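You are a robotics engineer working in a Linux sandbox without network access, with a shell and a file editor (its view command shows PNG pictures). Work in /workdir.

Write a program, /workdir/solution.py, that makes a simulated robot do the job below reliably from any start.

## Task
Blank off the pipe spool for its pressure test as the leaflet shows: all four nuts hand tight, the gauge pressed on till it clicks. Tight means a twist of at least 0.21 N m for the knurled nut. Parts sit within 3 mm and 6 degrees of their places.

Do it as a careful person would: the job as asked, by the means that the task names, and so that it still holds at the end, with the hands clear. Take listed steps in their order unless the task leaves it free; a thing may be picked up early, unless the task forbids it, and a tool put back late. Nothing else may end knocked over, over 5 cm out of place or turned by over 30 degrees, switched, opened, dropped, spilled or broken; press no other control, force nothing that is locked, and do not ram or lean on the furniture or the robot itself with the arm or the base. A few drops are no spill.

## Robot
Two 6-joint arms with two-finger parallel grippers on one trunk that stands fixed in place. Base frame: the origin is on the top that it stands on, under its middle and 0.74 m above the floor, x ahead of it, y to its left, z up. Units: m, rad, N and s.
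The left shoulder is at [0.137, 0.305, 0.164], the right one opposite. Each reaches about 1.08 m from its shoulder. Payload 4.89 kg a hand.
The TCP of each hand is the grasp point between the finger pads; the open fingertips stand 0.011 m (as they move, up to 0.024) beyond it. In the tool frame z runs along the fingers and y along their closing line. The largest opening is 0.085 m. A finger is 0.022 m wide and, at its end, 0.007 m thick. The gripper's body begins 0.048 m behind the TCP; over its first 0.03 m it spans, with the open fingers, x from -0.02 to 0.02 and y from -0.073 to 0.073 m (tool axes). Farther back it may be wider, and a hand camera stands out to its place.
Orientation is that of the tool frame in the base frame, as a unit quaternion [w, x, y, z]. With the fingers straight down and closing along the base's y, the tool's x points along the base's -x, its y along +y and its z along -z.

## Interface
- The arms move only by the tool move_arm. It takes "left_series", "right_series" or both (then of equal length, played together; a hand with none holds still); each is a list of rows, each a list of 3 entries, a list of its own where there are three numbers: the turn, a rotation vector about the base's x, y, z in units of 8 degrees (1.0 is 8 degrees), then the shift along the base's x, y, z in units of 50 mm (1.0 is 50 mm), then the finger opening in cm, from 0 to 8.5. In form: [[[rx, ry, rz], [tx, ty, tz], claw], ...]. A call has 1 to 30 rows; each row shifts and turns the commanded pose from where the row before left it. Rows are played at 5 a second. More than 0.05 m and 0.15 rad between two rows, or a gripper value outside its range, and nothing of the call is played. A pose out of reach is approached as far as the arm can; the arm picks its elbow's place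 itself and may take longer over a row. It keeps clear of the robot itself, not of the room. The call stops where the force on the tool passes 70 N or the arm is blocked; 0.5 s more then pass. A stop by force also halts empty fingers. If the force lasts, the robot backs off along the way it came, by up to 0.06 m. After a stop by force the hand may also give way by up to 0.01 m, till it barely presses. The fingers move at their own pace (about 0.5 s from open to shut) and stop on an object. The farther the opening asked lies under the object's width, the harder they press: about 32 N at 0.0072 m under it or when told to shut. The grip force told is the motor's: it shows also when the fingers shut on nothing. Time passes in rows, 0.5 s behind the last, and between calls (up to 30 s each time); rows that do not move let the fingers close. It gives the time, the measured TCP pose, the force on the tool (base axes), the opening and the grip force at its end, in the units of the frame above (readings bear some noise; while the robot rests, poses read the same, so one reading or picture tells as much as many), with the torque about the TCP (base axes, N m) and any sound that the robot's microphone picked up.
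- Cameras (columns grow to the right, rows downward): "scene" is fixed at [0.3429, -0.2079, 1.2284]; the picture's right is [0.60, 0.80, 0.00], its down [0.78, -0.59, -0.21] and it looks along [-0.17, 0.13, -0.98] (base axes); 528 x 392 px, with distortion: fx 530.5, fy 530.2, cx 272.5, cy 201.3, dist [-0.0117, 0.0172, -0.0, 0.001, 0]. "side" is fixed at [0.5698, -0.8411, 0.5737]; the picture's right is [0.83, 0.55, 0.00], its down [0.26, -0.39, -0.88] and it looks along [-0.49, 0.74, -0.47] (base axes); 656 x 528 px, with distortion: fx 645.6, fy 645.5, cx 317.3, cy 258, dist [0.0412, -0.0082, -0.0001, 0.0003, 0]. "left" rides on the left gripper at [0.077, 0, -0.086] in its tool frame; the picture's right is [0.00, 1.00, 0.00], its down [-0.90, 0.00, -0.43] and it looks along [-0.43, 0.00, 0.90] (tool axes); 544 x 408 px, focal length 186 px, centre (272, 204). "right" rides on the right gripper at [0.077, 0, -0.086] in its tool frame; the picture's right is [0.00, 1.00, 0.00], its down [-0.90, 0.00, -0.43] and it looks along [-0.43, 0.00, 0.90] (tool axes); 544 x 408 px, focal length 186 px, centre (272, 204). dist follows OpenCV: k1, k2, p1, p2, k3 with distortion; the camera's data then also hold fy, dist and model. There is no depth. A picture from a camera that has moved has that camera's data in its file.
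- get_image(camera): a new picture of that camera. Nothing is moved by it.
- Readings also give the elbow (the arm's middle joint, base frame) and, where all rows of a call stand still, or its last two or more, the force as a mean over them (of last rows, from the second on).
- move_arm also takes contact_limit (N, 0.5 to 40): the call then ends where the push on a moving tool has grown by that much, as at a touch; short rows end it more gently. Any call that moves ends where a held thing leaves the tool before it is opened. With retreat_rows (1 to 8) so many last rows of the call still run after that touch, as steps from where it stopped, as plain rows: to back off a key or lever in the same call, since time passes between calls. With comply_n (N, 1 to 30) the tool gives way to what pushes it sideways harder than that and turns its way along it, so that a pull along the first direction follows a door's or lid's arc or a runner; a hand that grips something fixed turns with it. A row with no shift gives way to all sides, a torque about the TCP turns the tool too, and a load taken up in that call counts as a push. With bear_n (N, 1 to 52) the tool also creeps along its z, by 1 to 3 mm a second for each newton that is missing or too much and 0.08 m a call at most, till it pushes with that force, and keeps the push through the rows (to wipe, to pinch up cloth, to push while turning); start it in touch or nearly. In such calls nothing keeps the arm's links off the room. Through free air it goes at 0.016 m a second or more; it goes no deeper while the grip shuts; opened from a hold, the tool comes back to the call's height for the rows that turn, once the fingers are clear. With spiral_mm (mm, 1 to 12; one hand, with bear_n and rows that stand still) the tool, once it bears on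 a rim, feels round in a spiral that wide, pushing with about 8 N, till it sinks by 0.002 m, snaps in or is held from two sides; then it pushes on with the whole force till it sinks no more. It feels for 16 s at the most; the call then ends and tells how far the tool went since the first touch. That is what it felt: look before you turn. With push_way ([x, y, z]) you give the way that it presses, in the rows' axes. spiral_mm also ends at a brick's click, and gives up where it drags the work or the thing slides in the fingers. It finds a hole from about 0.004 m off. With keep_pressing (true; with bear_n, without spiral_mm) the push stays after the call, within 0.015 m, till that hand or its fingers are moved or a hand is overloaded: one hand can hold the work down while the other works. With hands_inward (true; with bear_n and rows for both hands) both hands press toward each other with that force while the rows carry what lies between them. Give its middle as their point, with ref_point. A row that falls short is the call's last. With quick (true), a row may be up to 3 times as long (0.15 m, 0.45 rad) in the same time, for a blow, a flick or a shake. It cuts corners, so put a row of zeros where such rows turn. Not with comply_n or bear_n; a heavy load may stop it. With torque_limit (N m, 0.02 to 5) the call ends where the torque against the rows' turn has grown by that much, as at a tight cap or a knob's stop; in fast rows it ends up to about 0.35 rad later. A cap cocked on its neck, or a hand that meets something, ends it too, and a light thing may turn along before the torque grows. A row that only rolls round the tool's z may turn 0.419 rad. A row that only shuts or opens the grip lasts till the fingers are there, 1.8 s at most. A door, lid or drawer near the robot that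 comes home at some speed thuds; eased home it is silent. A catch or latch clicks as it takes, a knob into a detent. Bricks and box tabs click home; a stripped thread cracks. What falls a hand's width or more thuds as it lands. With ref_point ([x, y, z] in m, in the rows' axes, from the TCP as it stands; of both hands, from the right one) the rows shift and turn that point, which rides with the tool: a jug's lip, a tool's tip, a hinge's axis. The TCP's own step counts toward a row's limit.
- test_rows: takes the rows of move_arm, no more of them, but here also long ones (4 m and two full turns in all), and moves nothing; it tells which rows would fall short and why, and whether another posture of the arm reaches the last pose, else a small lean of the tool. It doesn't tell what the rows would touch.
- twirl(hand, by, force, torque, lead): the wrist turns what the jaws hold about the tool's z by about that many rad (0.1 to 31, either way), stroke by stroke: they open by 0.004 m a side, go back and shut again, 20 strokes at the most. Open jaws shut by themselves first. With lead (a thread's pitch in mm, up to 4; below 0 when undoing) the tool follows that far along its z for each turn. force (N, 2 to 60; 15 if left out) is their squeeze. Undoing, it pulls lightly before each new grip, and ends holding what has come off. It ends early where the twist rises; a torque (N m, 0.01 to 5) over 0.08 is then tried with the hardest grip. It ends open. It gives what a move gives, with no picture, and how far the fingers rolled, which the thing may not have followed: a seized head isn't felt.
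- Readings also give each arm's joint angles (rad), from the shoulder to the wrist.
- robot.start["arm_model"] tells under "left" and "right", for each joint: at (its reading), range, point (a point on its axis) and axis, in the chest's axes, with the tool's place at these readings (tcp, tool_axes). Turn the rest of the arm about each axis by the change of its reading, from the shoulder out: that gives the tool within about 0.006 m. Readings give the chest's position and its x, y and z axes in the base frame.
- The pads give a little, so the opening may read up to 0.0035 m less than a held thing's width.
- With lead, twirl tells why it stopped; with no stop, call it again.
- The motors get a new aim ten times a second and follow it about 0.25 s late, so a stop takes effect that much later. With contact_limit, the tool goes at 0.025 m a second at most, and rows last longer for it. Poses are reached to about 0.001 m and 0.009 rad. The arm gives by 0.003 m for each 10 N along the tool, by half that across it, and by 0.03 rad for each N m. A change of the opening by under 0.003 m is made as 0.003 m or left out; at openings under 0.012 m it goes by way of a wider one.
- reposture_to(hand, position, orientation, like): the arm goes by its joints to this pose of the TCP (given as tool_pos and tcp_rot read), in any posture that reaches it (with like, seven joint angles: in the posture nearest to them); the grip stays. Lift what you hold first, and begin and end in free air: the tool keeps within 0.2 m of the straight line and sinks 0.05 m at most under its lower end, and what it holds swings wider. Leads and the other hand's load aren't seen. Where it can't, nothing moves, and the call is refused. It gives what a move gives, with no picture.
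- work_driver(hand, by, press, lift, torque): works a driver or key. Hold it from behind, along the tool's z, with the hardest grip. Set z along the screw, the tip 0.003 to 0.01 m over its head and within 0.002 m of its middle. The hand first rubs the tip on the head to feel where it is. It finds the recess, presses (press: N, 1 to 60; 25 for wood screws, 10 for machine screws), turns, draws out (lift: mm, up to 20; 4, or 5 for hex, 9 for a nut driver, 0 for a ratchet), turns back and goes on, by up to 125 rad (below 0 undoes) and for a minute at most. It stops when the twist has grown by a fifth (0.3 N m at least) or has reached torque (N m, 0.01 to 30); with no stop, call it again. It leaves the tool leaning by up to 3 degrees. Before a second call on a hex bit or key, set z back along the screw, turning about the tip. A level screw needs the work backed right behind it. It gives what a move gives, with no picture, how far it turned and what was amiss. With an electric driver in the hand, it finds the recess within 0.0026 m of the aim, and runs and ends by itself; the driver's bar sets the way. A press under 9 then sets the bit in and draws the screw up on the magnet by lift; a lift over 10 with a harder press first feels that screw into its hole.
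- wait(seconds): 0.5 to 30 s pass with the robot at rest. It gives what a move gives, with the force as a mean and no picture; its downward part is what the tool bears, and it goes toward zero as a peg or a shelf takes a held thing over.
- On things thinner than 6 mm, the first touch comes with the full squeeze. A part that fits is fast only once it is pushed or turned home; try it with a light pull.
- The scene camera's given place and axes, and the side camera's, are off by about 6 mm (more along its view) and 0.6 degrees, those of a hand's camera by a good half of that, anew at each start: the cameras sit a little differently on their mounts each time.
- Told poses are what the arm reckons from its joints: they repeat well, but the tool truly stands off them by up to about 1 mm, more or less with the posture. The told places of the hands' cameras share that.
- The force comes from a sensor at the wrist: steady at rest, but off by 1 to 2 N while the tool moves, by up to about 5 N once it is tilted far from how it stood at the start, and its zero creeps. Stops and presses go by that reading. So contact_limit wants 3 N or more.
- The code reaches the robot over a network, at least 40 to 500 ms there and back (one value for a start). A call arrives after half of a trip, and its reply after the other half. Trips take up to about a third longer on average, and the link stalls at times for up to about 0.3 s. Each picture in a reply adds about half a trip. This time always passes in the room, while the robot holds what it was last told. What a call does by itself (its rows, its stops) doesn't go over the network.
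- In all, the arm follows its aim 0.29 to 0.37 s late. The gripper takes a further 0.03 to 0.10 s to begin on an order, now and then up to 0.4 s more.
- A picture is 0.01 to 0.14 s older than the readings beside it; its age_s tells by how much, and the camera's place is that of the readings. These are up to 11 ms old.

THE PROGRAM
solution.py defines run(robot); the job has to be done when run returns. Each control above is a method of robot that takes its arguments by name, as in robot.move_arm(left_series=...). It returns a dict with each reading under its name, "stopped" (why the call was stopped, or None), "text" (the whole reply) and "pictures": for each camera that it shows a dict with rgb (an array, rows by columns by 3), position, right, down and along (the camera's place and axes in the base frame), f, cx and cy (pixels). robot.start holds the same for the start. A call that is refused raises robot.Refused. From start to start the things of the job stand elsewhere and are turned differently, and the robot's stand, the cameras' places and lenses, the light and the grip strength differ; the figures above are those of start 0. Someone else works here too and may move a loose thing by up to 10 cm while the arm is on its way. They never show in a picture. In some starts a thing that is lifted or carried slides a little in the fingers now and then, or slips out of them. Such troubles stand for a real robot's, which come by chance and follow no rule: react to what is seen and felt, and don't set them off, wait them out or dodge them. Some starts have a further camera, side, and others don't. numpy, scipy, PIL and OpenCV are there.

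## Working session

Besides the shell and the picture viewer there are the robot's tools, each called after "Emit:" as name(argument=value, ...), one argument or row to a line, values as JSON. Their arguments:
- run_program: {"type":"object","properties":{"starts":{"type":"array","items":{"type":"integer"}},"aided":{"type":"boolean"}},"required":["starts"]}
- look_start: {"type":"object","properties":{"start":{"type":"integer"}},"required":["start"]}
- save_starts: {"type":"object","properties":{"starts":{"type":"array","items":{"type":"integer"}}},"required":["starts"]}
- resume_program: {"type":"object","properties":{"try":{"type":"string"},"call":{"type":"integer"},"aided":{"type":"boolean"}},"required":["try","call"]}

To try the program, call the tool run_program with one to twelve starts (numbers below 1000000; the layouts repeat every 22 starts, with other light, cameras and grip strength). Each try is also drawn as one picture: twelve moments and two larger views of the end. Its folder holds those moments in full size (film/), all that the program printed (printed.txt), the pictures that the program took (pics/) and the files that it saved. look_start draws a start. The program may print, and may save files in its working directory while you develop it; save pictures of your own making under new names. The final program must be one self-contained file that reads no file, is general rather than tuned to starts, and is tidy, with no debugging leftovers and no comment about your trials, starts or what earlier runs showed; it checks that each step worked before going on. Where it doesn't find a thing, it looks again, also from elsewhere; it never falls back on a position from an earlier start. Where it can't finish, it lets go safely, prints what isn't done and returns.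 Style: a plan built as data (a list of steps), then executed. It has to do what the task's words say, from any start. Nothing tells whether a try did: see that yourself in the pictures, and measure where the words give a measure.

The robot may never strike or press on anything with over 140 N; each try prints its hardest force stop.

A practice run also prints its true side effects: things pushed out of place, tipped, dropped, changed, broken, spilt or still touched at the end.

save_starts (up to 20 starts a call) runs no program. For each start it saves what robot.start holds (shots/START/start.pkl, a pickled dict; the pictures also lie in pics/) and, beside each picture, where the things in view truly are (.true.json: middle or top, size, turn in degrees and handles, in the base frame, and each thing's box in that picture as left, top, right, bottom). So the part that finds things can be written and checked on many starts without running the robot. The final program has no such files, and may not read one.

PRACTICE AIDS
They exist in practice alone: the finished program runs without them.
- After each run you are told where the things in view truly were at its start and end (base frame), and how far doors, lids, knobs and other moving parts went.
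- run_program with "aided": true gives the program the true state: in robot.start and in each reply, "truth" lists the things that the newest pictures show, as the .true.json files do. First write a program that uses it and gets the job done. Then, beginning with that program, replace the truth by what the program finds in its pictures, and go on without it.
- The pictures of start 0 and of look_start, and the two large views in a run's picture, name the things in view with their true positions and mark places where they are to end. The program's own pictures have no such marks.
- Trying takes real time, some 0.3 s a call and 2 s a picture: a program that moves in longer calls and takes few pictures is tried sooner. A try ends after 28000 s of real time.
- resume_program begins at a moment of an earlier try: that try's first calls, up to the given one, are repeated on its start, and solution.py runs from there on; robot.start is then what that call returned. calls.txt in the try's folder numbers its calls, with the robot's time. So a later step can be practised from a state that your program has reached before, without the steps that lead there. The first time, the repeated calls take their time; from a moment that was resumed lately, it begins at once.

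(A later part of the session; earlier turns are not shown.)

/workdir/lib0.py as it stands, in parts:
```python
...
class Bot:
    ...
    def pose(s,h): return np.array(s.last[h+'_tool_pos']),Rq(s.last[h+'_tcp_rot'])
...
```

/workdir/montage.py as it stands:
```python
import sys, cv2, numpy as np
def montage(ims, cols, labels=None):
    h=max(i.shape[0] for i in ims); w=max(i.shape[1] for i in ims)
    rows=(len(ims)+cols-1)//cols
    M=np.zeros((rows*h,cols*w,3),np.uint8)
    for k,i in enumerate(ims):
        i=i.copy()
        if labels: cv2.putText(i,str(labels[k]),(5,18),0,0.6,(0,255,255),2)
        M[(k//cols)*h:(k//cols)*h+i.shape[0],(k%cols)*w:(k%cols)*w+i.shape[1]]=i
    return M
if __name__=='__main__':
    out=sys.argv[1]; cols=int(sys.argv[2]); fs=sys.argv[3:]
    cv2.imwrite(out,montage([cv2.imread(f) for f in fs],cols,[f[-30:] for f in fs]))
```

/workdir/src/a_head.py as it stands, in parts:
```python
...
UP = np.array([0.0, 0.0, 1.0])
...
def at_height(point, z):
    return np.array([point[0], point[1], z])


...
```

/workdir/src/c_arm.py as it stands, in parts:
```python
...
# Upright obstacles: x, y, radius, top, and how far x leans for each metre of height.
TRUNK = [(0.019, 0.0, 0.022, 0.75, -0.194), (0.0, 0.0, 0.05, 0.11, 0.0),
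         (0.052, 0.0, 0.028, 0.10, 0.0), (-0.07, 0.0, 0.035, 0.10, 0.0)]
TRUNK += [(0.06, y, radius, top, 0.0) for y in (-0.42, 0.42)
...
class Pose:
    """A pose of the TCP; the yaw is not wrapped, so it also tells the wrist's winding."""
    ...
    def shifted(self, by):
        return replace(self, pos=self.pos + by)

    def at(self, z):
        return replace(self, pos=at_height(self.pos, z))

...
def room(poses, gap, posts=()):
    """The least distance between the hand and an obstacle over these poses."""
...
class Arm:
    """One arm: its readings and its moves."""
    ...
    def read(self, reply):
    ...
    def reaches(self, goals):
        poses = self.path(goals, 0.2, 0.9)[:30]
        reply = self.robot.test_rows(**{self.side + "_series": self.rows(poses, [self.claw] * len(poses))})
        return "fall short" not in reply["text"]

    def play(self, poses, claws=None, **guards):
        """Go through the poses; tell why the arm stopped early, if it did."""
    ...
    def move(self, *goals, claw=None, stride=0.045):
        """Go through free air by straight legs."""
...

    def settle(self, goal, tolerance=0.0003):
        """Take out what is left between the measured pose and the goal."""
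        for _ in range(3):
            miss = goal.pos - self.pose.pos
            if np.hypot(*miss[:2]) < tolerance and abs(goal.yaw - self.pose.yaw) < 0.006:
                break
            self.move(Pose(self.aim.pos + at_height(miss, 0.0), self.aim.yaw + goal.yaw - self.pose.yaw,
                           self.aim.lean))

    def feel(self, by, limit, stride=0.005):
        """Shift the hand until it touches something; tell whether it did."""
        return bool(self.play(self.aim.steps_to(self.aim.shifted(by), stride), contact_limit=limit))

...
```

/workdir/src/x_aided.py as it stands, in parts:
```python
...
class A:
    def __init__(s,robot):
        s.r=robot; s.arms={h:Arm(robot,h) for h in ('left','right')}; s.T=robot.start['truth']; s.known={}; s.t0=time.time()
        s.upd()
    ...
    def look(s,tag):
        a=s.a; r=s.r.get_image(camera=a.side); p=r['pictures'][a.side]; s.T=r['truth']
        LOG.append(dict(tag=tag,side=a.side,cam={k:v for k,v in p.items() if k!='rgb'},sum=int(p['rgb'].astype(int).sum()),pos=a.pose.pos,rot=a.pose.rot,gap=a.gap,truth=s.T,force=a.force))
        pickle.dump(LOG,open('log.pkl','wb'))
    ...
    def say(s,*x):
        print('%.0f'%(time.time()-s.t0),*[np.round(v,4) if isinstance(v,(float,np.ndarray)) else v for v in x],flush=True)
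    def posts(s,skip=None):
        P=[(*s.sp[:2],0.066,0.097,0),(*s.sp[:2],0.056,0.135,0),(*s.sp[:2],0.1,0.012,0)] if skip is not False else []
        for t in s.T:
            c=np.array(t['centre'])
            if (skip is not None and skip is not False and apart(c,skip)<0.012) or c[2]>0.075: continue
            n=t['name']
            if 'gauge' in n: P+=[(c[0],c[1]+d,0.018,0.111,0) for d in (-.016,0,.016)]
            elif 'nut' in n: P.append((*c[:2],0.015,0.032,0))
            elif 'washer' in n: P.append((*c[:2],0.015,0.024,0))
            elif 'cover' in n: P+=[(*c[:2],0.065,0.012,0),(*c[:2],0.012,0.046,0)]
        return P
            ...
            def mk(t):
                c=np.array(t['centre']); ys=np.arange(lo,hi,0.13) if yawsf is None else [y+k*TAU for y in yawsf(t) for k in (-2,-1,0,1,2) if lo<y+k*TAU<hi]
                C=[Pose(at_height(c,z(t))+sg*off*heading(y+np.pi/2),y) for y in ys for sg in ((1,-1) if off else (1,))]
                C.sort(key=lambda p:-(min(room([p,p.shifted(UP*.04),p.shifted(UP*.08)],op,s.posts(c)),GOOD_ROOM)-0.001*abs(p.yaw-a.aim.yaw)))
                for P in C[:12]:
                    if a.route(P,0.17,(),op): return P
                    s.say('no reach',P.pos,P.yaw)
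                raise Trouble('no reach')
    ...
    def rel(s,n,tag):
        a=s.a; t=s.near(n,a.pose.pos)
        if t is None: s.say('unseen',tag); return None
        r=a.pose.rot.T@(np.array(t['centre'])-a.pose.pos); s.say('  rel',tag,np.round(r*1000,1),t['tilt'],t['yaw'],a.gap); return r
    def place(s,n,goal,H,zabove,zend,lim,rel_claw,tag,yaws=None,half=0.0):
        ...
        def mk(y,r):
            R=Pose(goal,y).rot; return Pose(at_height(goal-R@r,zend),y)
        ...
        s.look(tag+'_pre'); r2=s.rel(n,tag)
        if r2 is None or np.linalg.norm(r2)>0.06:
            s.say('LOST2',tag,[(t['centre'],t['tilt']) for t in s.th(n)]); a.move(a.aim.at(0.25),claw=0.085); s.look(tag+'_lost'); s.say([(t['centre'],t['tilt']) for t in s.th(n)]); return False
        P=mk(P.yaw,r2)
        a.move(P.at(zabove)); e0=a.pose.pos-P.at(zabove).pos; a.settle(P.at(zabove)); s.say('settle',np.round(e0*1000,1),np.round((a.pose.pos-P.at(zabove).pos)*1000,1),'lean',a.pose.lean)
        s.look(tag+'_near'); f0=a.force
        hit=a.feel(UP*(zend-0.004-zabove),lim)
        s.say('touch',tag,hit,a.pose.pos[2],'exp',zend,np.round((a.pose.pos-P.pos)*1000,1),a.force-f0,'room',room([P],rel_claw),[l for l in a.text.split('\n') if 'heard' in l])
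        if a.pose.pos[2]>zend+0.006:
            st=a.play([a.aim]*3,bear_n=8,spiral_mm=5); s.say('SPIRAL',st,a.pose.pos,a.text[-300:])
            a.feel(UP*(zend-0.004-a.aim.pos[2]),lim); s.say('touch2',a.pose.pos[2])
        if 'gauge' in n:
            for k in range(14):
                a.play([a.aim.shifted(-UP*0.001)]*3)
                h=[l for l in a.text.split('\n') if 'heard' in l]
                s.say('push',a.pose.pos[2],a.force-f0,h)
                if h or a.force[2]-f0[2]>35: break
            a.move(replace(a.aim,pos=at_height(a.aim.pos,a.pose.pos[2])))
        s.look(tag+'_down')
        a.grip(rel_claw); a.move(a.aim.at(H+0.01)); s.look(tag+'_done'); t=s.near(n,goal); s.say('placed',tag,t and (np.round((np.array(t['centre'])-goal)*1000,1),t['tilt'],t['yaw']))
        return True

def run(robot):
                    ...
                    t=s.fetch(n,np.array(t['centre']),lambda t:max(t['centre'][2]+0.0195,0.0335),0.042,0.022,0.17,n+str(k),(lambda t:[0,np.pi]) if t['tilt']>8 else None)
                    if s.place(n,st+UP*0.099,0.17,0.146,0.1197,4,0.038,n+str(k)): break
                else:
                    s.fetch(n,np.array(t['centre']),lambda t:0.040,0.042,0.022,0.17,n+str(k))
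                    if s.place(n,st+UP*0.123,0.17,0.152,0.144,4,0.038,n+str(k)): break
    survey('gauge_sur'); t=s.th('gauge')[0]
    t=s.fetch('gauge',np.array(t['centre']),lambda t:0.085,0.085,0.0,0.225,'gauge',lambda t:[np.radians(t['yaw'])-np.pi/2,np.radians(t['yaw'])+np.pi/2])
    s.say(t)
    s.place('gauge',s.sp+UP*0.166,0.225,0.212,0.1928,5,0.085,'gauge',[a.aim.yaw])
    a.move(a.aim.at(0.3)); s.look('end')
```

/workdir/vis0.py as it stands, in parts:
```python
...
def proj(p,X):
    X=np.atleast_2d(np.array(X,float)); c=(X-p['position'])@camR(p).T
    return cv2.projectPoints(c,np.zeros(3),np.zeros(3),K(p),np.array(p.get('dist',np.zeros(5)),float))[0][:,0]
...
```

Emit:
run_program(
  starts=[0],
  aided=true,
)

```text
start 0: the program ran to its end; ended at 454 s after 449 calls; force stops 0; side effects: none; picture: runs/014_start0/film.png
truly, at the start (base frame, m): fibre gasket middle [0.035, -0.29, 0.018], turned 90.0 degrees; test cover middle [0.206, -0.312, 0.023], turned 111.0 degrees; thick washer middle [0.177, 0.087, 0.021], turned 90.0 degrees; thick washer middle [0.177, 0.149, 0.021], turned 90.0 degrees; thick washer middle [0.177, 0.211, 0.021], turned 90.0 degrees; thick washer middle [0.177, 0.273, 0.021], turned 90.0 degrees; knurled nut middle [0.124, 0.093, 0.02], turned 81.0 degrees; knurled nut middle [0.102, 0.162, 0.02], turned 101.0 degrees; knurled nut middle [0.061, 0.232, 0.02], turned 86.0 degrees; knurled nut middle [0.124, 0.217, 0.02], turned 63.0 degrees; pressure gauge middle [0.051, 0.15, 0.059], turned 90.0 degrees
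truly, at the end (base frame, m): fibre gasket middle [0.101, -0.08, 0.083], turned 116.0 degrees; test cover middle [0.101, -0.079, 0.107], turned 90.0 degrees; thick washer middle [0.136, -0.044, 0.099], turned 92.0 degrees; thick washer middle [0.065, -0.115, 0.099], turned 96.0 degrees; thick washer middle [0.136, -0.115, 0.099], turned 89.0 degrees; thick washer middle [0.065, -0.044, 0.099], turned 32.0 degrees; knurled nut middle [0.135, -0.045, 0.123], turned 79.0 degrees; knurled nut middle [0.065, -0.115, 0.123], turned 99.0 degrees; knurled nut middle [0.065, -0.045, 0.123], turned -84.0 degrees; knurled nut middle [0.135, -0.115, 0.123], turned 61.0 degrees; pressure gauge middle [0.101, -0.079, 0.165], turned 88.0 degrees; leaflet middle [-0.215, -0.197, 0.133], turned 73.0 degrees
  0.2] [ 0.3 -0.5  1.5] room 0.038 []
359 placed nut1 (array([0.4, 0.4, 0. ]), 0, 99.0)
371 grip nut2 [0.124 0.217 0.02 ] 0 yaw -0.3202 room 0.0221 hit False gap 0.0297 [ 0.7 -0.4  0.6] [-0.0004  0.0002  0.0004]
371   rel nut2 [-0.4 -0.1 20.4] 0 63.0 0.0297
374   rel nut2 [-0.2  0.4 20.4] 0 63.0 0.0297
374   rel nut2 [-0.2  0.4 20.4] 0 63.0 0.0297
380   rel nut2 [ 0.3 -0.5 20.2] 0 64.0 0.0297
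382 settle [-0.4  0.7  0.5] [ 0.2 -0.1 -0.3] lean [ 0.0026  0.0037 -0.    ]
385 touch nut2 True 0.1437 exp 0.144 [-0.1 -0.6 -0.3] [0.  0.1 1.8] room 0.0745 []
388 placed nut2 (array([-0.4,  0.4,  0. ]), 0, 61.0)
401 grip nut3 [0.061 0.232 0.02 ] 0 yaw -0.9977 room 0.012 hit False gap 0.0297 [ 1.1 -0.1  0.2] [-0.0001 -0.0001  0.0005]
402   rel nut3 [ 0.   0.2 20.5] 0 86.0 0.0297
405   rel nut3 [-0.3 -0.  20.4] 0 86.0 0.0297
405   rel nut3 [-0.3 -0.  20.4] 0 86.0 0.0297
415   rel nut3 [ 0.1  0.2 19.9] 0 -83.0 0.0297
418 settle [-0.7  0.2  0.5] [-0.1  0.2 -0.1] lean [ 0.0045  0.0003 -0.    ]
420 touch nut3 True 0.144 exp 0.144 [-0.3 -0.1  0. ] [ 0.1 -0.8  1.4] room 0.0214 []
423 placed nut3 (array([ 0.4, -0.4,  0. ]), 0, -84.0)
435 grip gauge [0.051 0.15  0.059] 0 yaw 3.1416 room 0.0393 hit False gap 0.0629 [ 0.2 -0.9  3.3] [ 0.0003 -0.0005  0.0006]
435   rel gauge [-0.3 -0.6 26.6] 0 90.0 0.0629
438   rel gauge [-0.2  0.3 26.2] 0 90.0 0.0629
438 {'name': 'pressure gauge', 'centre': [0.051, 0.15, 0.059], 'size': [0.063, 0.028, 0.102], 'yaw': 90.0, 'tilt': 0, 'foot_top_z': [0.008, 0.111]}
438   rel gauge [-0.2  0.3 26.2] 0 90.0 0.0629
441   rel gauge [ 0.2 -0.2 26.1] 0 90.0 0.0629
445 settle [-0.3 -0.1  0.2] [ 0.4 -0.8  0.5] lean [-0.002 -0.     0.   ]
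449 touch gauge True 0.205 exp 0.1928 [ 0.4  0.1 12.2] [-0.8 -0.8 -0.2] room 0.0853 []
504 SPIRAL None [ 0.1056 -0.0786  0.1916] 265, 1.895, 1.581, -2.063]
right_elbow: [-0.0219, -0.5471, 0.5608]
right joints allow a turn about the tool's z of: [5.061, -0.873]
the right tool went since the first touch: [0.0057, 0.0013, -0.0013]
chest position: [0.0, -0.0, 0.1639]
chest axes: [[1.0, 0.0, 0.0], [0.0, 1.0, 0.0], [0.0, 0.0, 1.0]]
507 touch2 0.1931
509 push 0.1927 [-1.6 -4.5  7.4] []
512 push 0.1924 [-3.  -3.7  7.6] []
515 push 0.1921 [-2.3 -6.3 10.6] []
519 push 0.1919 [-1.6 -4.4 13. ] []
521 push 0.1917 [-1.5 -6.8 13.3] []
524 push 0.1912 [-1.6 -5.8 16. ] []
528 push 0.1912 [-1.6 -5.5 18.4] []
531 push 0.1909 [-1.8 -5.  21.6] []
535 push 0.1905 [-4.8 -5.  23.9] ['heard: snap']
543 placed gauge (array([ 1.,  1., -1.]), 0, 88.0)
```

```bash
cd /workdir && grep -v "  rel" runs/014_start0/printed.txt | cut -c1-170 | head -60
```

```text
15 start [ 0.2885 -0.0069  0.4892]
21 cal 1.4795 0.024 [ 0.0009 -0.0003  0.0002]
24 cal 0.1295 0.0563 [ 0.0006 -0.      0.0007]
27 cal -1.2205 0.024 [ 0.001   0.     -0.0002]
31 cal -2.5705 0.0734 [ 0.0003 -0.0003  0.0009]
34 cal -3.9205 0.024 [0.0009 0.0001 0.0005]
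42 no reach [ 0.035  -0.2565  0.038 ] 0.0
42 no reach [ 0.0283 -0.2572  0.038 ] 0.2
43 no reach [ 0.0417 -0.2572  0.038 ] -0.2
44 no reach [ 0.0283 -0.2572  0.038 ] -2.9416
45 no reach [ 0.035  -0.2565  0.038 ] -3.1416
46 no reach [ 0.0417 -0.2572  0.038 ] -3.3416
56 grip gasket [ 0.035 -0.29   0.018] 0 yaw -1.7708 room 0.0182 hit False gap 0.0205 [0.5 0.4 1.7] [0.0002 0.0002 0.0003]
66 settle [ 0.3 -0.2  0.1] [-1.1  0.1 -0.2] lean [-0.0042  0.0014  0.    ]
69 touch gasket True 0.1085 exp 0.1048 [-0.4 -0.1  3.7] [-1.1 -0.7  1.7] room 0.0378 []
72 placed gasket (array([ 0., -1.,  0.]), 0, 117.0)
82 grip cover [ 0.206 -0.312  0.023] 0 yaw -1.2043 room 0.035 hit False gap 0.024 [-0.3  0.6  0.4] [0.0004 0.0003 0.0002]
92 settle [ 0.5  0.3 -0.2] [-0.4  0.9  0.3] lean [ 0.0014 -0.0014  0.    ]
96 touch cover True 0.1221 exp 0.1223 [-0.2  0.7 -0.2] [-0.6  0.6  2.1] room 0.0446 []
100 placed cover (array([0., 1., 0.]), 0, 90.0)
118 use right
121 cal -1.6485 0.024 [ 0.0004 -0.0004  0.0001]
124 cal -0.2985 0.0276 [-0.0004  0.0003  0.0012]
126 cal 1.0515 0.024 [-0.0009 -0.      0.0002]
129 cal 2.4015 0.084 [0.     0.0005 0.0002]
131 cal 3.7515 0.024 [ 0.0003  0.0001 -0.0008]
149 grip washer0 [0.177 0.087 0.021] 0 yaw -0.6265 room 0.0197 hit False gap 0.0297 [0.9 0.4 0.9] [-0.0003  0.     -0.0002]
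156 settle [0.1 0.2 0. ] [0.1 0.2 0. ] lean [-0.0006 -0.0019  0.    ]
160 touch washer0 True 0.1195 exp 0.1197 [ 0.2  0.3 -0.2] [-0.4 -0.2  0.5] room 0.0391 []
164 placed washer0 (array([0.6, 0.6, 0. ]), 0, 94.0)
175 grip washer1 [0.177 0.149 0.021] 0 yaw -0.7048 room 0.0209 hit False gap 0.0292 [0.2 0.8 0.4] [ 0.      0.0003 -0.0002]
185 settle [-0.  -0.   0.1] [-0.  -0.   0.1] lean [ 0. -0.  0.]
189 touch washer1 True 0.1194 exp 0.1197 [ 0.2  0.3 -0.3] [ 0.  -0.3  1.3] room 0.0214 []
194 placed washer1 (array([0.4, 0.4, 0. ]), 0, 98.0)
206 grip washer2 [0.177 0.211 0.021] 0 yaw -0.6629 room 0.0195 hit False gap 0.0297 [ 0.3 -0.1  0.5] [ 0.0002 -0.0005  0.0001]
217 settle [-0.3  1.   0.2] [-0.   0.5 -0.2] lean [-0.0026 -0.0012  0.    ]
222 touch washer2 True 0.1195 exp 0.1197 [ 0.3  0.4 -0.2] [0.1 0.7 0.3] room 0.0653 []
226 placed washer2 (array([0.6, 0.4, 0. ]), 0, 89.0)
238 grip washer3 [0.177 0.273 0.021] 0 yaw -0.2383 room 0.025 hit False gap 0.0292 [0.3 0.  0.7] [ 0.0004  0.0005 -0.0001]
250 settle [-0.7 -0.2  0.2] [ 0.8 -0.1 -0.1] lean [-0.0005 -0.0044  0.    ]
252 touch washer3 True 0.1382 exp 0.1197 [ 1.8  0.5 18.5] [0.  0.3 0.1] room 0.0083 []
290 SPIRAL None [ 0.0628 -0.042   0.1248] , 0.0, 2.33, 2.159, 1.573, 2.374]
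right_elbow: [0.027, -0.4872, 0.582]
right joints allow a turn about the tool's z of: [0.524, -0.349]
the right tool went since the first touch: [-0.004, 0.0016, 0.0]
chest position: [0.0, -0.0, 0.1639]
chest axes: [[1.0, 0.0, 0.0], [0.0, 1.0, 0.0], [0.0, 0.0, 1.0]]
293 touch2 0.1249
296 placed washer3 (array([-0.6,  0.6,  0. ]), 0, 32.0)
306 grip nut0 [0.124 0.093 0.02 ] 0 yaw -1.4355 room 0.0176 hit False gap 0.0292 [0.5 0.2 0.9] [ 0.     -0.0003  0.    ]
318 settle [-0.6 -0.2  0.3] [0.6 0.3 0.2] lean [ 0.0015 -0.0013  0.    ]
321 touch nut0 True 0.1436 exp 0.144 [-0.  -0.4 -0.4] [ 0.4 -0.3  1.9] room 0.0464 []
325 placed nut0 (array([-0.4, -0.4,  0. ]), 0, 79.0)
339 grip nut1 [0.102 0.162 0.02 ] 0 yaw -0.313 room 0.001 hit False gap 0.03 [0.9 0.  0.5] [-0.0006 -0.0001  0.0006]
353 settle [-0.1 -0.3  0.6] [-0.3 -0.3 -0.1] lean [-0.0023 -0.0016  0.    ]
356 touch nut1 True 0.1442 exp 0.144 [ 0.1 -0.7  0.2] [ 0.3 -0.5  1.5] room 0.038 []
359 placed nut1 (array([0.4, 0.4, 0. ]), 0, 99.0)
371 grip nut2 [0.124 0.217 0.02 ] 0 yaw -0.3202 room 0.0221 hit False gap 0.0297 [ 0.7 -0.4  0.6] [-0.0004  0.0002  0.0004]
382 settle [-0.4  0.7  0.5] [ 0.2 -0.1 -0.3] lean [ 0.0026  0.0037 -0.    ]
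385 touch nut2 True 0.1437 exp 0.144 [-0.1 -0.6 -0.3] [0.  0.1 1.8] room 0.0745 []
```

View /workdir/runs/014_start0/film.png

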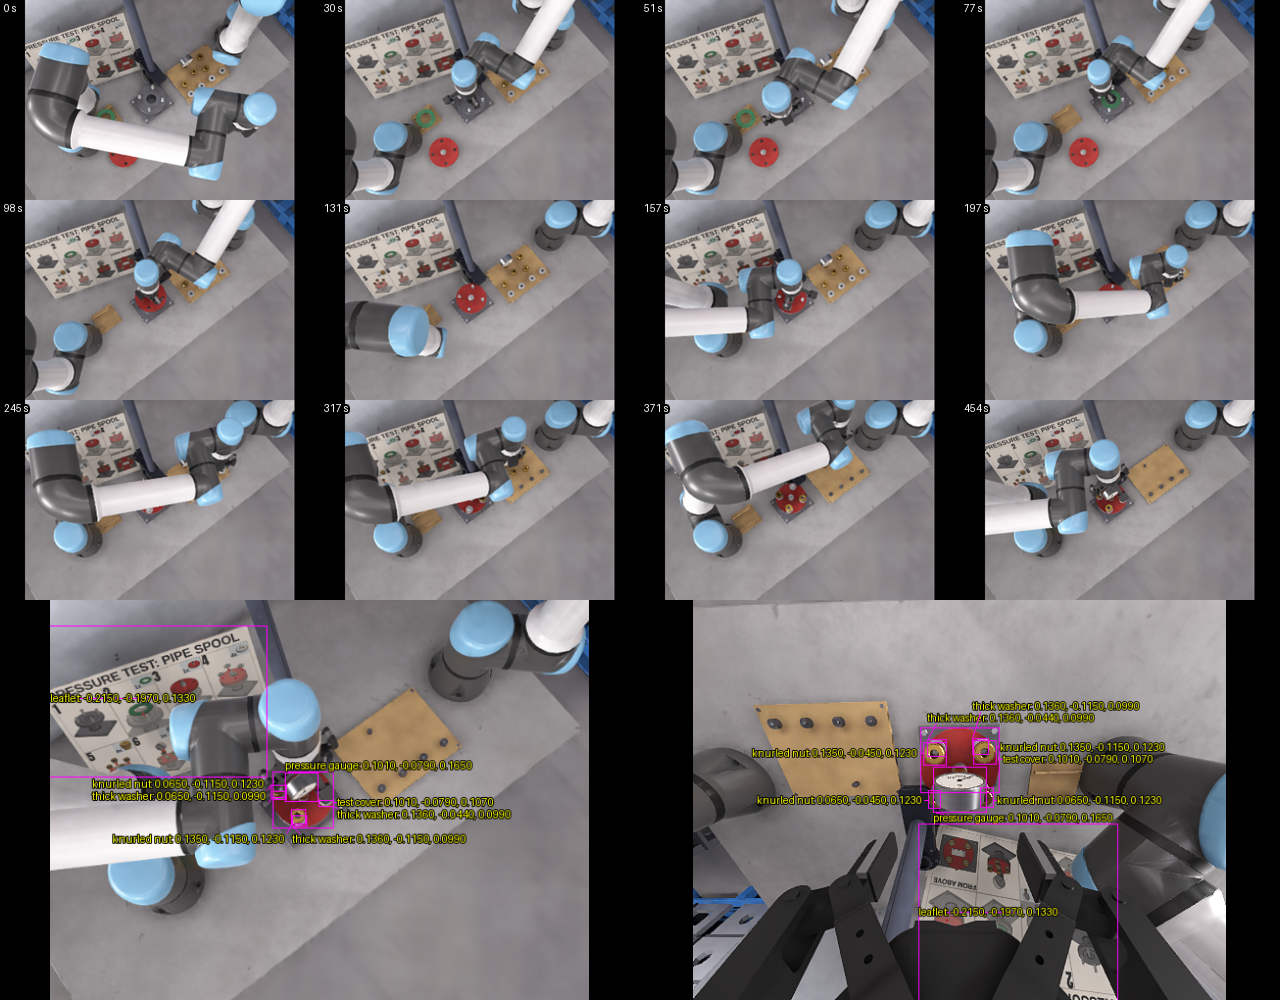

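```bash
cd /workdir && grep -E "rel (gasket|cover|washer3)" runs/014_start0/printed.txt; cat > data.py <<'EOF'
import pickle, glob, cv2, numpy as np
def load(run):
    L=pickle.load(open(f'/workdir/runs/{run}/log.pkl','rb'))
    fs=sorted(f for f in glob.glob(f'/workdir/runs/{run}/pics/*.png') if not f.split('/')[-1].startswith('000_'))
    fs.sort(key=lambda f:int(f.split('/')[-1].split('_')[0]))
    for l,f in zip(L,fs):
        l['file']=f; l['cam']['rgb']=cv2.imread(f)[:,:,::-1].copy()
        assert int(l['cam']['rgb'].astype(int).sum())==l['sum'],(f,l['tag'])
    return L
def show(L,tags,out='v/a.png',cols=4,crop=None,z=1):
    from montage import montage
    S=[l for l in L if any(t in l['tag'] for t in tags)]
    ims=[l['cam']['rgb'][:,:,::-1] for l in S]
    if crop: ims=[i[crop[0]:crop[1],crop[2]:crop[3]] for i in ims]
    if z!=1: ims=[cv2.resize(i,None,fx=z,fy=z,interpolation=cv2.INTER_CUBIC) for i in ims]
    cv2.imwrite(out,montage(ims,cols,[l['tag'] for l in S]))
EOF
python -c "
from data import *
L=load('014_start0'); print(len(L),[l['tag'] for l in L][:30]); show(L,['gasket','washer3_pre','washer3_near','washer3_do'],crop=(60,340,130,410),z=1.5)"; grep -n "" runs/014_start0/calls.txt | awk '$2>270 && $2<300' | tr '\n' ';'
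```

```text
56   rel gasket [-0.4 32.4 20.2] 0 90.0 0.0205
59   rel gasket [12.5 32.9 26.2] 27 107.0 0.0184
59   rel gasket [12.5 32.9 26.2] 27 107.0 0.0184
62   rel gasket [12.  32.5 26.4] 27 119.0 0.0184
82   rel cover [-0.1 -0.5 15.2] 0 111.0 0.024
84   rel cover [-0.2 -0.1 15.6] 0 111.0 0.024
84   rel cover [-0.2 -0.1 15.6] 0 111.0 0.024
88   rel cover [ 0.1 -0.9 15.7] 0 90.0 0.024
238   rel washer3 [ 0.4  0.4 19.4] 1 90.0 0.0292
241   rel washer3 [ 0.   0.1 20. ] 1 90.0 0.0292
241   rel washer3 [ 0.   0.1 20. ] 1 90.0 0.0292
247   rel washer3 [ 0.  -0.1 21.6] 1 38.0 0.0289
115 ['over0', 'cal0', 'cal1', 'cal2', 'cal3', 'cal4', 'side0', 'gasket_app', 'gasket_hov', 'gasket_grip', 'gasket_lift', 'gasket_pre', 'gasket_near', 'gasket_down', 'gasket_done', 'side1', 'cover_app', 'cover_hov', 'cover_grip', 'cover_lift', 'cover_pre', 'cover_near', 'cover_down', 'cover_done', 'over1', 'calb0', 'calb1', 'calb2', 'calb3', 'calb4']
272:272 282.6 s move_arm;273:273 283.6 s move_arm;274:274 283.7 s get_image;275:275 284.9 s move_arm;276:276 286.0 s move_arm;277:277 286.1 s get_image;278:278 286.2 s test_rows;279:279 287.2 s move_arm;280:280 289.9 s move_arm;281:281 289.9 s get_image;282:282 290.1 s test_rows;283:283 290.1 s test_rows;284:284 290.2 s test_rows;285:285 292.1 s move_arm;286:286 292.2 s get_image;287:287 292.3 s test_rows;288:288 294.0 s move_arm;289:289 294.1 s get_image;290:290 295.1 s move_arm;291:291 297.0 s move_arm;292:292 298.8 s move_arm;293:293 298.8 s get_image;
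```

View /workdir/v/a.png

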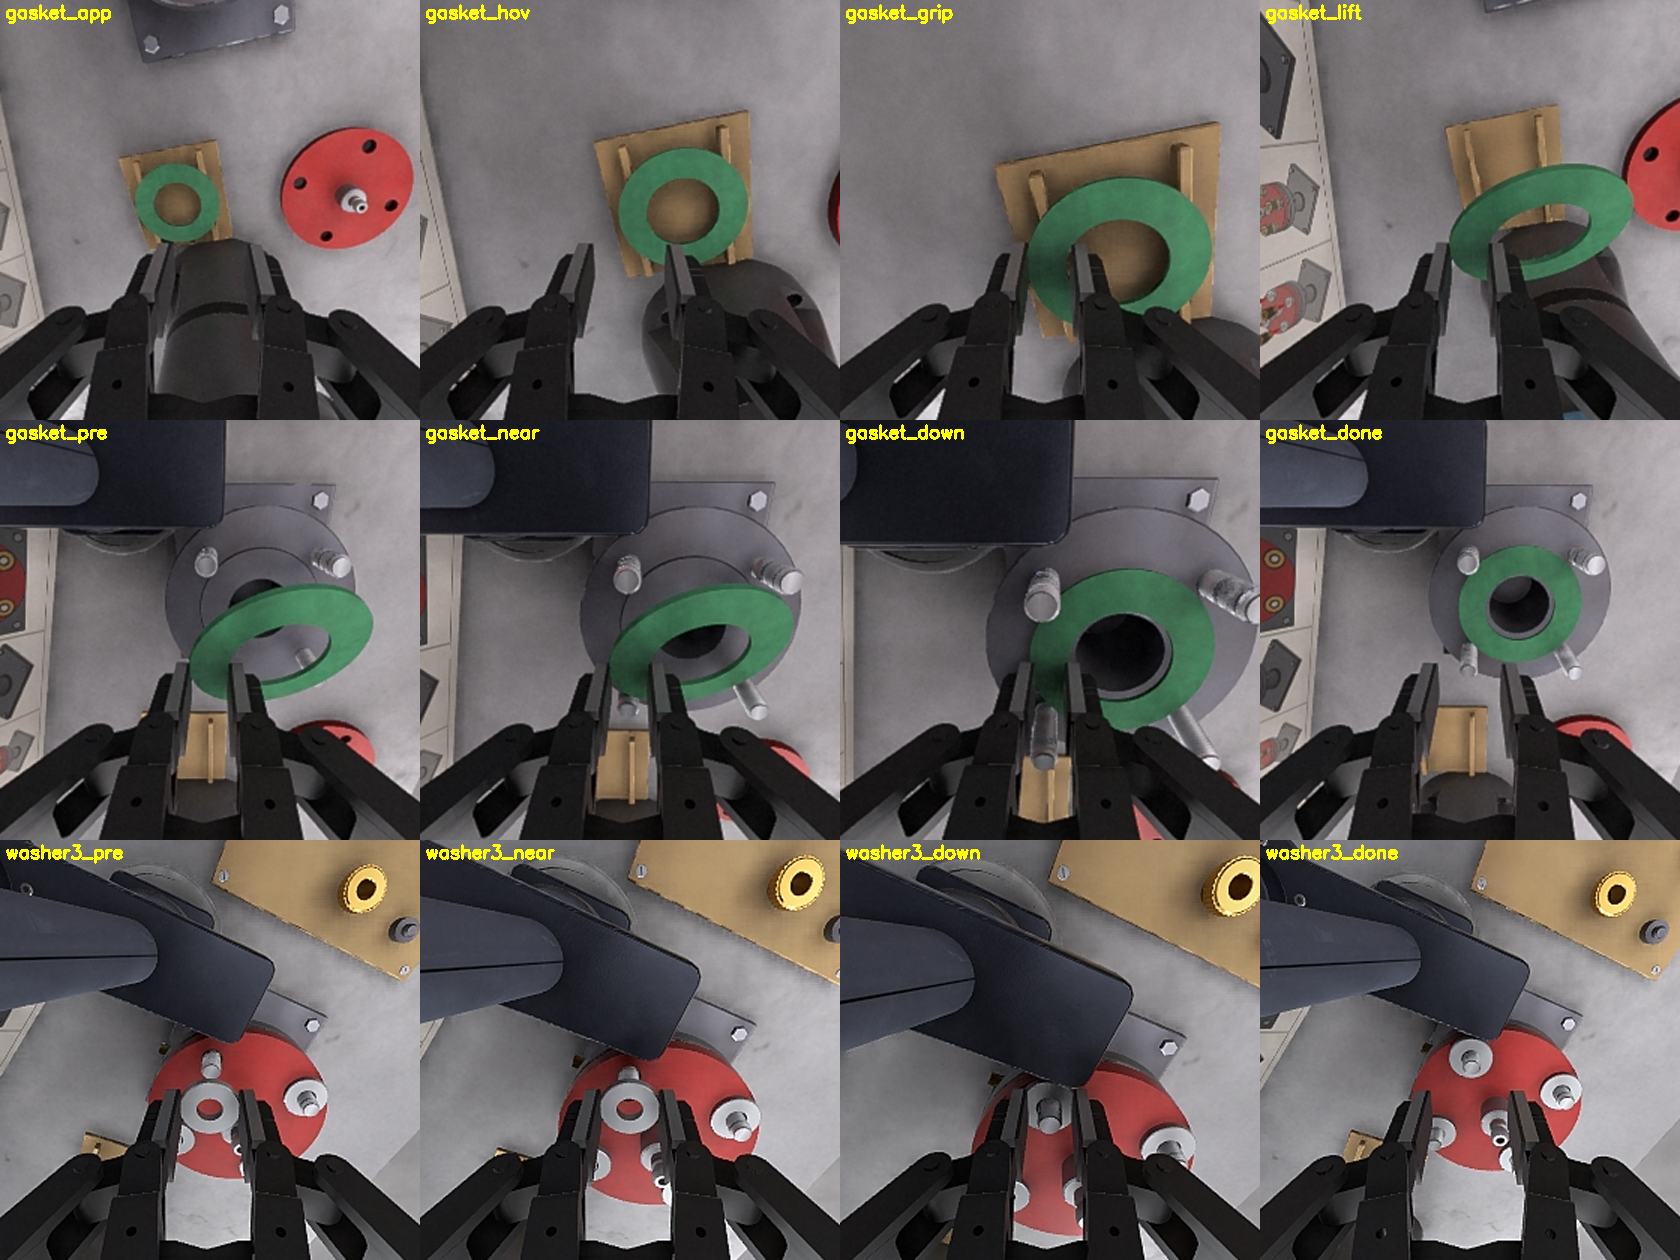

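```bash
cd /workdir && cat >> data.py <<'EOF'
def callof(run,tag):
    L=pickle.load(open(f'/workdir/runs/{run}/log.pkl','rb'))
    C=[int(l.split()[0]) for l in open(f'/workdir/runs/{run}/calls.txt') if 'get_image' in l]
    return [c for l,c in zip(L,C) if l['tag']==tag]
EOF
python -c "
from data import *
print(callof('014_start0','nut3_down'),callof('014_start0','nut3_near'))"
cat > src/x_t1.py <<'EOF'
def run(robot):
    a=Arm(robot,'right'); a.claw=0.022; print(a.pose,a.joints,a.gap, list(robot.start.keys()))
    print([l for l in robot.start['text'].split('\n') if 'allow' in l])
    for z in (0.144,0.133):
      for claw in (0.022,0.038):
        out=[]
        for y in np.arange(-1.8,3.9,0.2):
            P=Pose(at_height(a.pose.pos,z),y); a.claw=claw
            legs=[a.aim.at(0.2),Pose(np.array([0.15,-0.08,0.2]),a.aim.yaw),Pose(np.array([0.15,-0.08,0.2]),y),P.at(0.2),P]
            out.append('%.1f:%d(%d)'%(y,a.reaches(legs),1000*room([P],claw if claw>0.03 else 0.03)))
        print(z,claw,' '.join(out))
EOF
cat src/a_head.py src/c_arm.py src/x_t1.py > solution.py
```

```text
[400] [398]
```

Emit:
resume_program(
  try="runs/014_start0",
  call=399,
  aided=true,
)

```text
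start 0: the program ran to its end; ended at 402 s after 116 calls; force stops 0; side effects: spool nut2 is still touched; picture: runs/015_start0/film.png
truly, at the start (base frame, m): fibre gasket middle [0.035, -0.29, 0.018], turned 90.0 degrees; test cover middle [0.206, -0.312, 0.023], turned 111.0 degrees; thick washer middle [0.177, 0.087, 0.021], turned 90.0 degrees; thick washer middle [0.177, 0.149, 0.021], turned 90.0 degrees; thick washer middle [0.177, 0.211, 0.021], turned 90.0 degrees; thick washer middle [0.177, 0.273, 0.021], turned 90.0 degrees; knurled nut middle [0.124, 0.093, 0.02], turned 81.0 degrees; knurled nut middle [0.102, 0.162, 0.02], turned 101.0 degrees; knurled nut middle [0.061, 0.232, 0.02], turned 86.0 degrees; knurled nut middle [0.124, 0.217, 0.02], turned 63.0 degrees; pressure gauge middle [0.051, 0.15, 0.059], turned 90.0 degrees
truly, at the end (base frame, m): fibre gasket middle [0.1, -0.081, 0.083], turned 117.0 degrees; test cover middle [0.099, -0.079, 0.107], turned 90.0 degrees; thick washer middle [0.135, -0.044, 0.099], turned 94.0 degrees; thick washer middle [0.065, -0.115, 0.099], turned 98.0 degrees; thick washer middle [0.135, -0.115, 0.099], turned 89.0 degrees; thick washer middle [0.064, -0.044, 0.099], turned 32.0 degrees; knurled nut middle [0.135, -0.045, 0.123], turned 79.0 degrees; knurled nut middle [0.065, -0.115, 0.123], turned 99.0 degrees; knurled nut middle [0.065, -0.045, 0.123], turned -84.0 degrees; knurled nut middle [0.135, -0.115, 0.123], turned 61.0 degrees; pressure gauge middle [0.051, 0.15, 0.059], turned 90.0 degrees; leaflet middle [-0.215, -0.197, 0.133], turned 73.0 degrees
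Pose(pos=array([ 0.0645, -0.0447,  0.144 ]), yaw=np.float64(2.344935697466907), lean=array([ 0.00339386,  0.00291017, -0.        ])) [ 1.192 -0.216  2.302  2.089  1.569 -1.154] 0.0297 ['stopped', 'text', 'clock', 'left_tool_pos', 'left_tcp_rot', 'left_ft_force', 'left_ft_torque', 'left_finger_gap', 'left_grip_force', 'left_joint angles', 'left_elbow', 'right_tool_pos', 'right_tcp_rot', 'right_ft_force', 'right_ft_torque', 'right_finger_gap', 'right_grip_force', 'right_joint angles', 'right_elbow', "right joints allow a turn about the tool's z of", 'chest position', 'chest axes', 'stopped in row 3 (right hand)', 'truth', 'pictures', 'arm_model']
["right joints allow a turn about the tool's z of: [2.443, -1.745]"]
0.144 0.022 -1.8:1(12) -1.6:1(12) -1.4:1(13) -1.2:1(15) -1.0:1(3) -0.8:1(-11) -0.6:0(-25) -0.4:0(-28) -0.2:0(-19) -0.0:1(-4) 0.2:1(12) 0.4:1(12) 0.6:1(12) 0.8:1(12) 1.0:1(13) 1.2:1(12) 1.4:1(12) 1.6:1(13) 1.8:1(14) 2.0:1(16) 2.2:1(18) 2.4:1(20) 2.6:1(20) 2.8:1(19) 3.0:1(16) 3.2:1(14) 3.4:1(13) 3.6:1(12) 3.8:1(12)
0.144 0.038 -1.8:1(11) -1.6:1(12) -1.4:1(13) -1.2:1(15) -1.0:1(3) -0.8:1(-11) -0.6:0(-25) -0.4:0(-28) -0.2:0(-19) -0.0:1(-4) 0.2:1(12) 0.4:1(12) 0.6:1(11) 0.8:1(11) 1.0:1(12) 1.2:1(11) 1.4:1(11) 1.6:1(12) 1.8:1(13) 2.0:1(15) 2.2:1(18) 2.4:1(21) 2.6:1(21) 2.8:1(20) 3.0:1(16) 3.2:1(14) 3.4:1(12) 3.6:1(11) 3.8:1(11)
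0.133 0.022 -1.8:1(4) -1.6:1(5) -1.4:1(7) -1.2:1(9) -1.0:1(2) -0.8:1(-13) -0.6:0(-27) -0.4:0(-30) -0.2:0(-19) -0.0:1(-4) 0.2:1(6) 0.4:1(5) 0.6:1(4) 0.8:1(5) 1.0:1(6) 1.2:1(5) 1.4:1(4) 1.6:1(5) 1.8:1(7) 2.0:1(10) 2.2:1(11) 2.4:1(10) 2.6:1(9) 2.8:1(9) 3.0:1(9) 3.2:1(8) 3.4:1(6) 3.6:1(5) 3.8:1(4)
0.133 0.038 -1.8:1(2) -1.6:1(3) -1.4:1(5) -1.2:1(8) -1.0:1(2) -0.8:1(-13) -0.6:0(-27) -0.4:0(-30) -0.2:0(-19) -0.0:1(-4) 0.2:1(5) 0.4:1(3) 0.6:1(2) 0.8:1(2) 1.0:1(2) 1.2:1(2) 1.4:1(2) 1.6:1(3) 1.8:1(6) 2.0:1(9) 2.2:1(12) 2.4:1(10) 2.6:1(10) 2.8:1(10) 3.0:1(10) 3.2:1(7) 3.4:1(4) 3.6:1(2) 3.8:1(2)
```

```bash
cd /workdir && python -c "
from data import *
from vis0 import *
from montage import montage
L=load('014_start0'); D={l['tag']:l['cam'] for l in L}
ims=[]
for t in ('cal0','cal2','cal3','cal4','calb0','calb2','calb3','washer3_down'):
    p=D[t]; im=cv2.resize(p['rgb'][:,:,::-1],None,fx=2,fy=2,interpolation=cv2.INTER_CUBIC)
    im=np.clip((im/255.)**0.6*255,0,255).astype(np.uint8)
    def dr(X,c):
        for u in proj(p,X): cv2.circle(im,(int(u[0]*2),int(u[1]*2)),1,c,-1)
    a=np.arange(0,6.28,0.08)
    dr(np.c_[.048*np.cos(a),.048*np.sin(a),0*a+0.06],(0,255,0))
    s=np.linspace(0,1,20)
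    for A,B in (((-0.02,.026),(.077,.026)),((.077,.026),(.077,-.026)),((.077,-.026),(-0.02,-.026))): dr(np.c_[np.outer(1-s,A)+np.outer(s,B),0*s+0.1],(0,255,255))
    u=proj(p,[0.03,0,0.09])[0]*2; x0=int(np.clip(u[0]-220,0,1088-440)); y0=int(np.clip(u[1]-220,0,816-440))
    ims.append(im[y0:y0+440,x0:x0+440])
cv2.imwrite('v/a.png',montage(ims,4))
"
```

```text
(no output)
```

View /workdir/v/a.png

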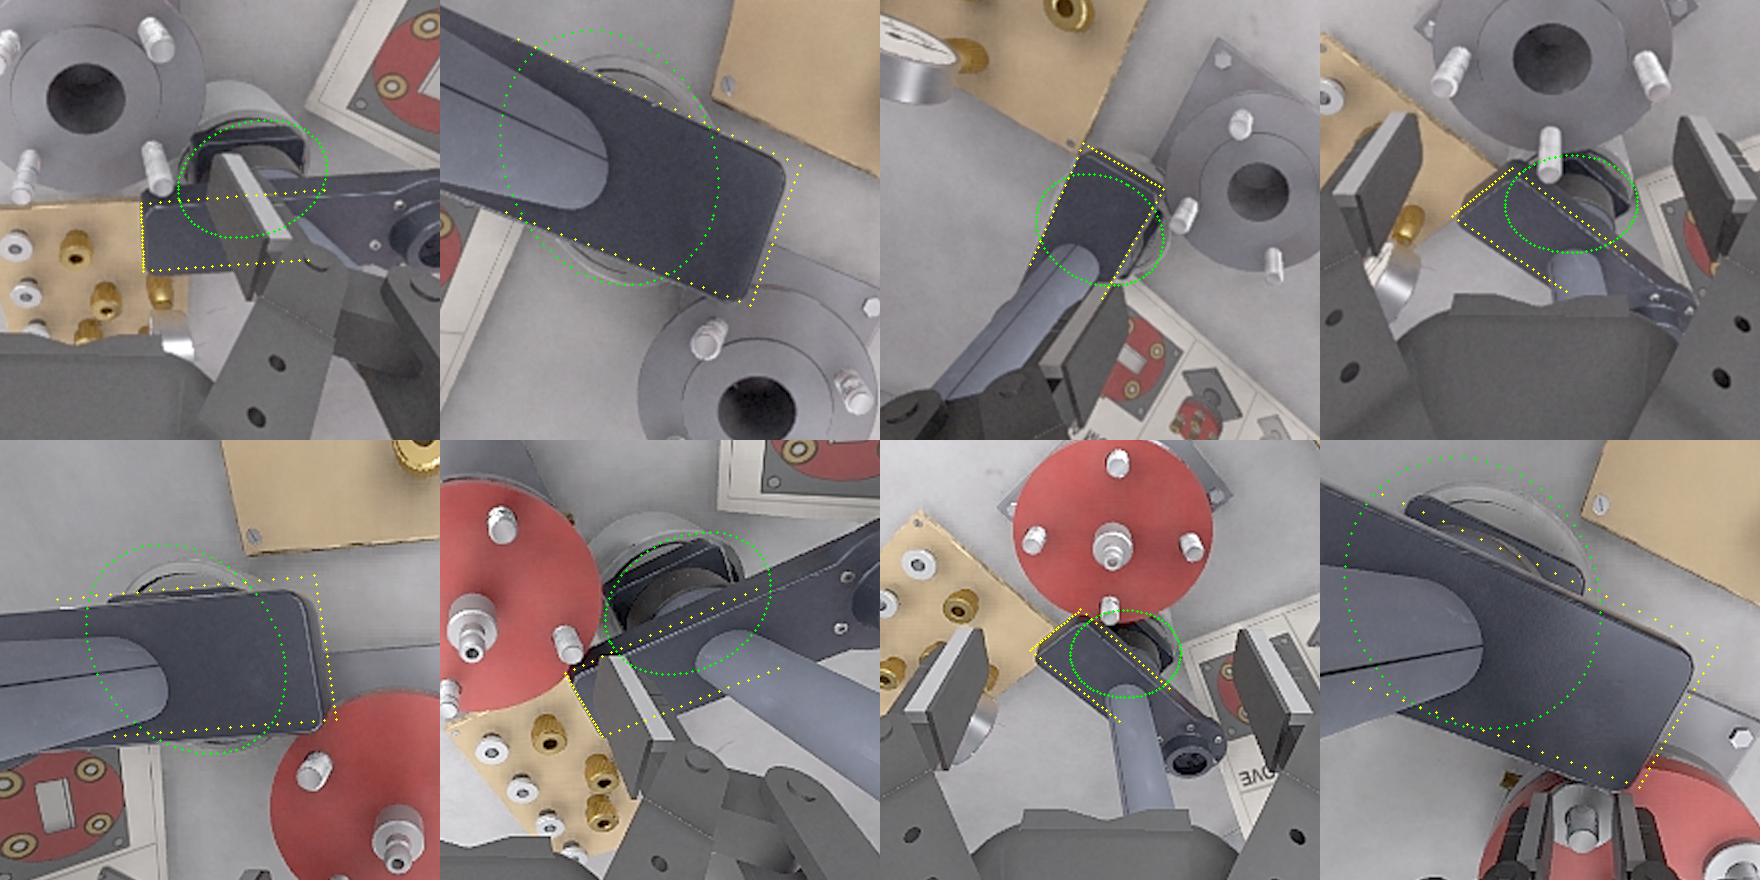

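```bash
cd /workdir && python - <<'EOF'
s=open('src/c_arm.py').read()
s=s.replace("""TRUNK = [(0.019, 0.0, 0.022, 0.75, -0.194), (0.0, 0.0, 0.05, 0.11, 0.0),
         (0.052, 0.0, 0.028, 0.10, 0.0), (-0.07, 0.0, 0.035, 0.10, 0.0)]""","""TRUNK = [(0.019, 0.0, 0.022, 0.75, -0.194), (0.0, 0.0, 0.05, 0.06, 0.0), (0.0, 0.0, 0.032, 0.097, 0.0),
         (0.05, 0.0, 0.029, 0.097, 0.0), (-0.07, 0.0, 0.035, 0.11, 0.0)]""")
old=s[s.index("    def settle(self"):s.index("    def feel(self")]
new='''    def settle(self, goal):
        """Take out most of what is left between the measured pose and the goal."""
        for _ in range(2):
            miss = at_height(goal.pos - self.pose.pos, 0.0)
            if np.linalg.norm(miss) > 0.0007:
                self.move(self.aim.shifted(0.5 * miss))

'''
s=s.replace(old,new)
open('src/c_arm.py','w').write(s)
s=open('src/x_aided.py').read()
old=s[s.index("        if a.pose.pos[2]>zend+0.006:"):s.index("        if 'gauge' in n:\n            for k")]
new='''        for k in range(3):
            if a.pose.pos[2]<zend+0.006: break
            s.look(tag+'_stuck'); r2=s.rel(n,tag); a.move(a.aim.shifted(UP*0.004)); P=mk(P.yaw,r2); a.move(P.at(a.aim.pos[2]))
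            a.feel(UP*(zend-0.004-a.aim.pos[2]),lim); s.say('touch2',a.pose.pos[2],np.round((a.pose.pos-P.pos)*1000,1))
'''
s=s.replace(old,new)
s=s.replace("""            for k in range(14):
                a.play([a.aim.shifted(-UP*0.001)]*3)""","""            for k in range(8):
                a.play([a.aim.shifted(-UP*0.002)]*2)""")
s=s.replace("0.225,0.212,0.1928,5,","0.225,0.212,0.1928,9,")
s=s.replace("""def run(robot):
    s=A(robot)""","""def run(robot):
    s=A(robot)
    try: go(s)
    finally:
        for l in s.lines[-0:]:
            if any(w in l for w in ('MOVED','LOST','LIFT','CARRY','touch2')): print(l[:200])
def go(s):""")
s=s.replace("""        print('%.0f'%(time.time()-s.t0),*[np.round(v,4) if isinstance(v,(float,np.ndarray)) else v for v in x],flush=True)""","""        l=' '.join(map(str,['%.0f'%(time.time()-s.t0),*[np.round(v,4) if isinstance(v,(float,np.ndarray)) else v for v in x]])); s.lines.append(l); open('say.txt','a').write(l+'\\n')""")
s=s.replace("s.known={};","s.known={}; s.lines=[];")
open('src/x_aided.py','w').write(s)
EOF
cat src/a_head.py src/c_arm.py src/x_aided.py > solution.py; python -m pyflakes solution.py 2>/dev/null | head
```

```text
(no output)
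```

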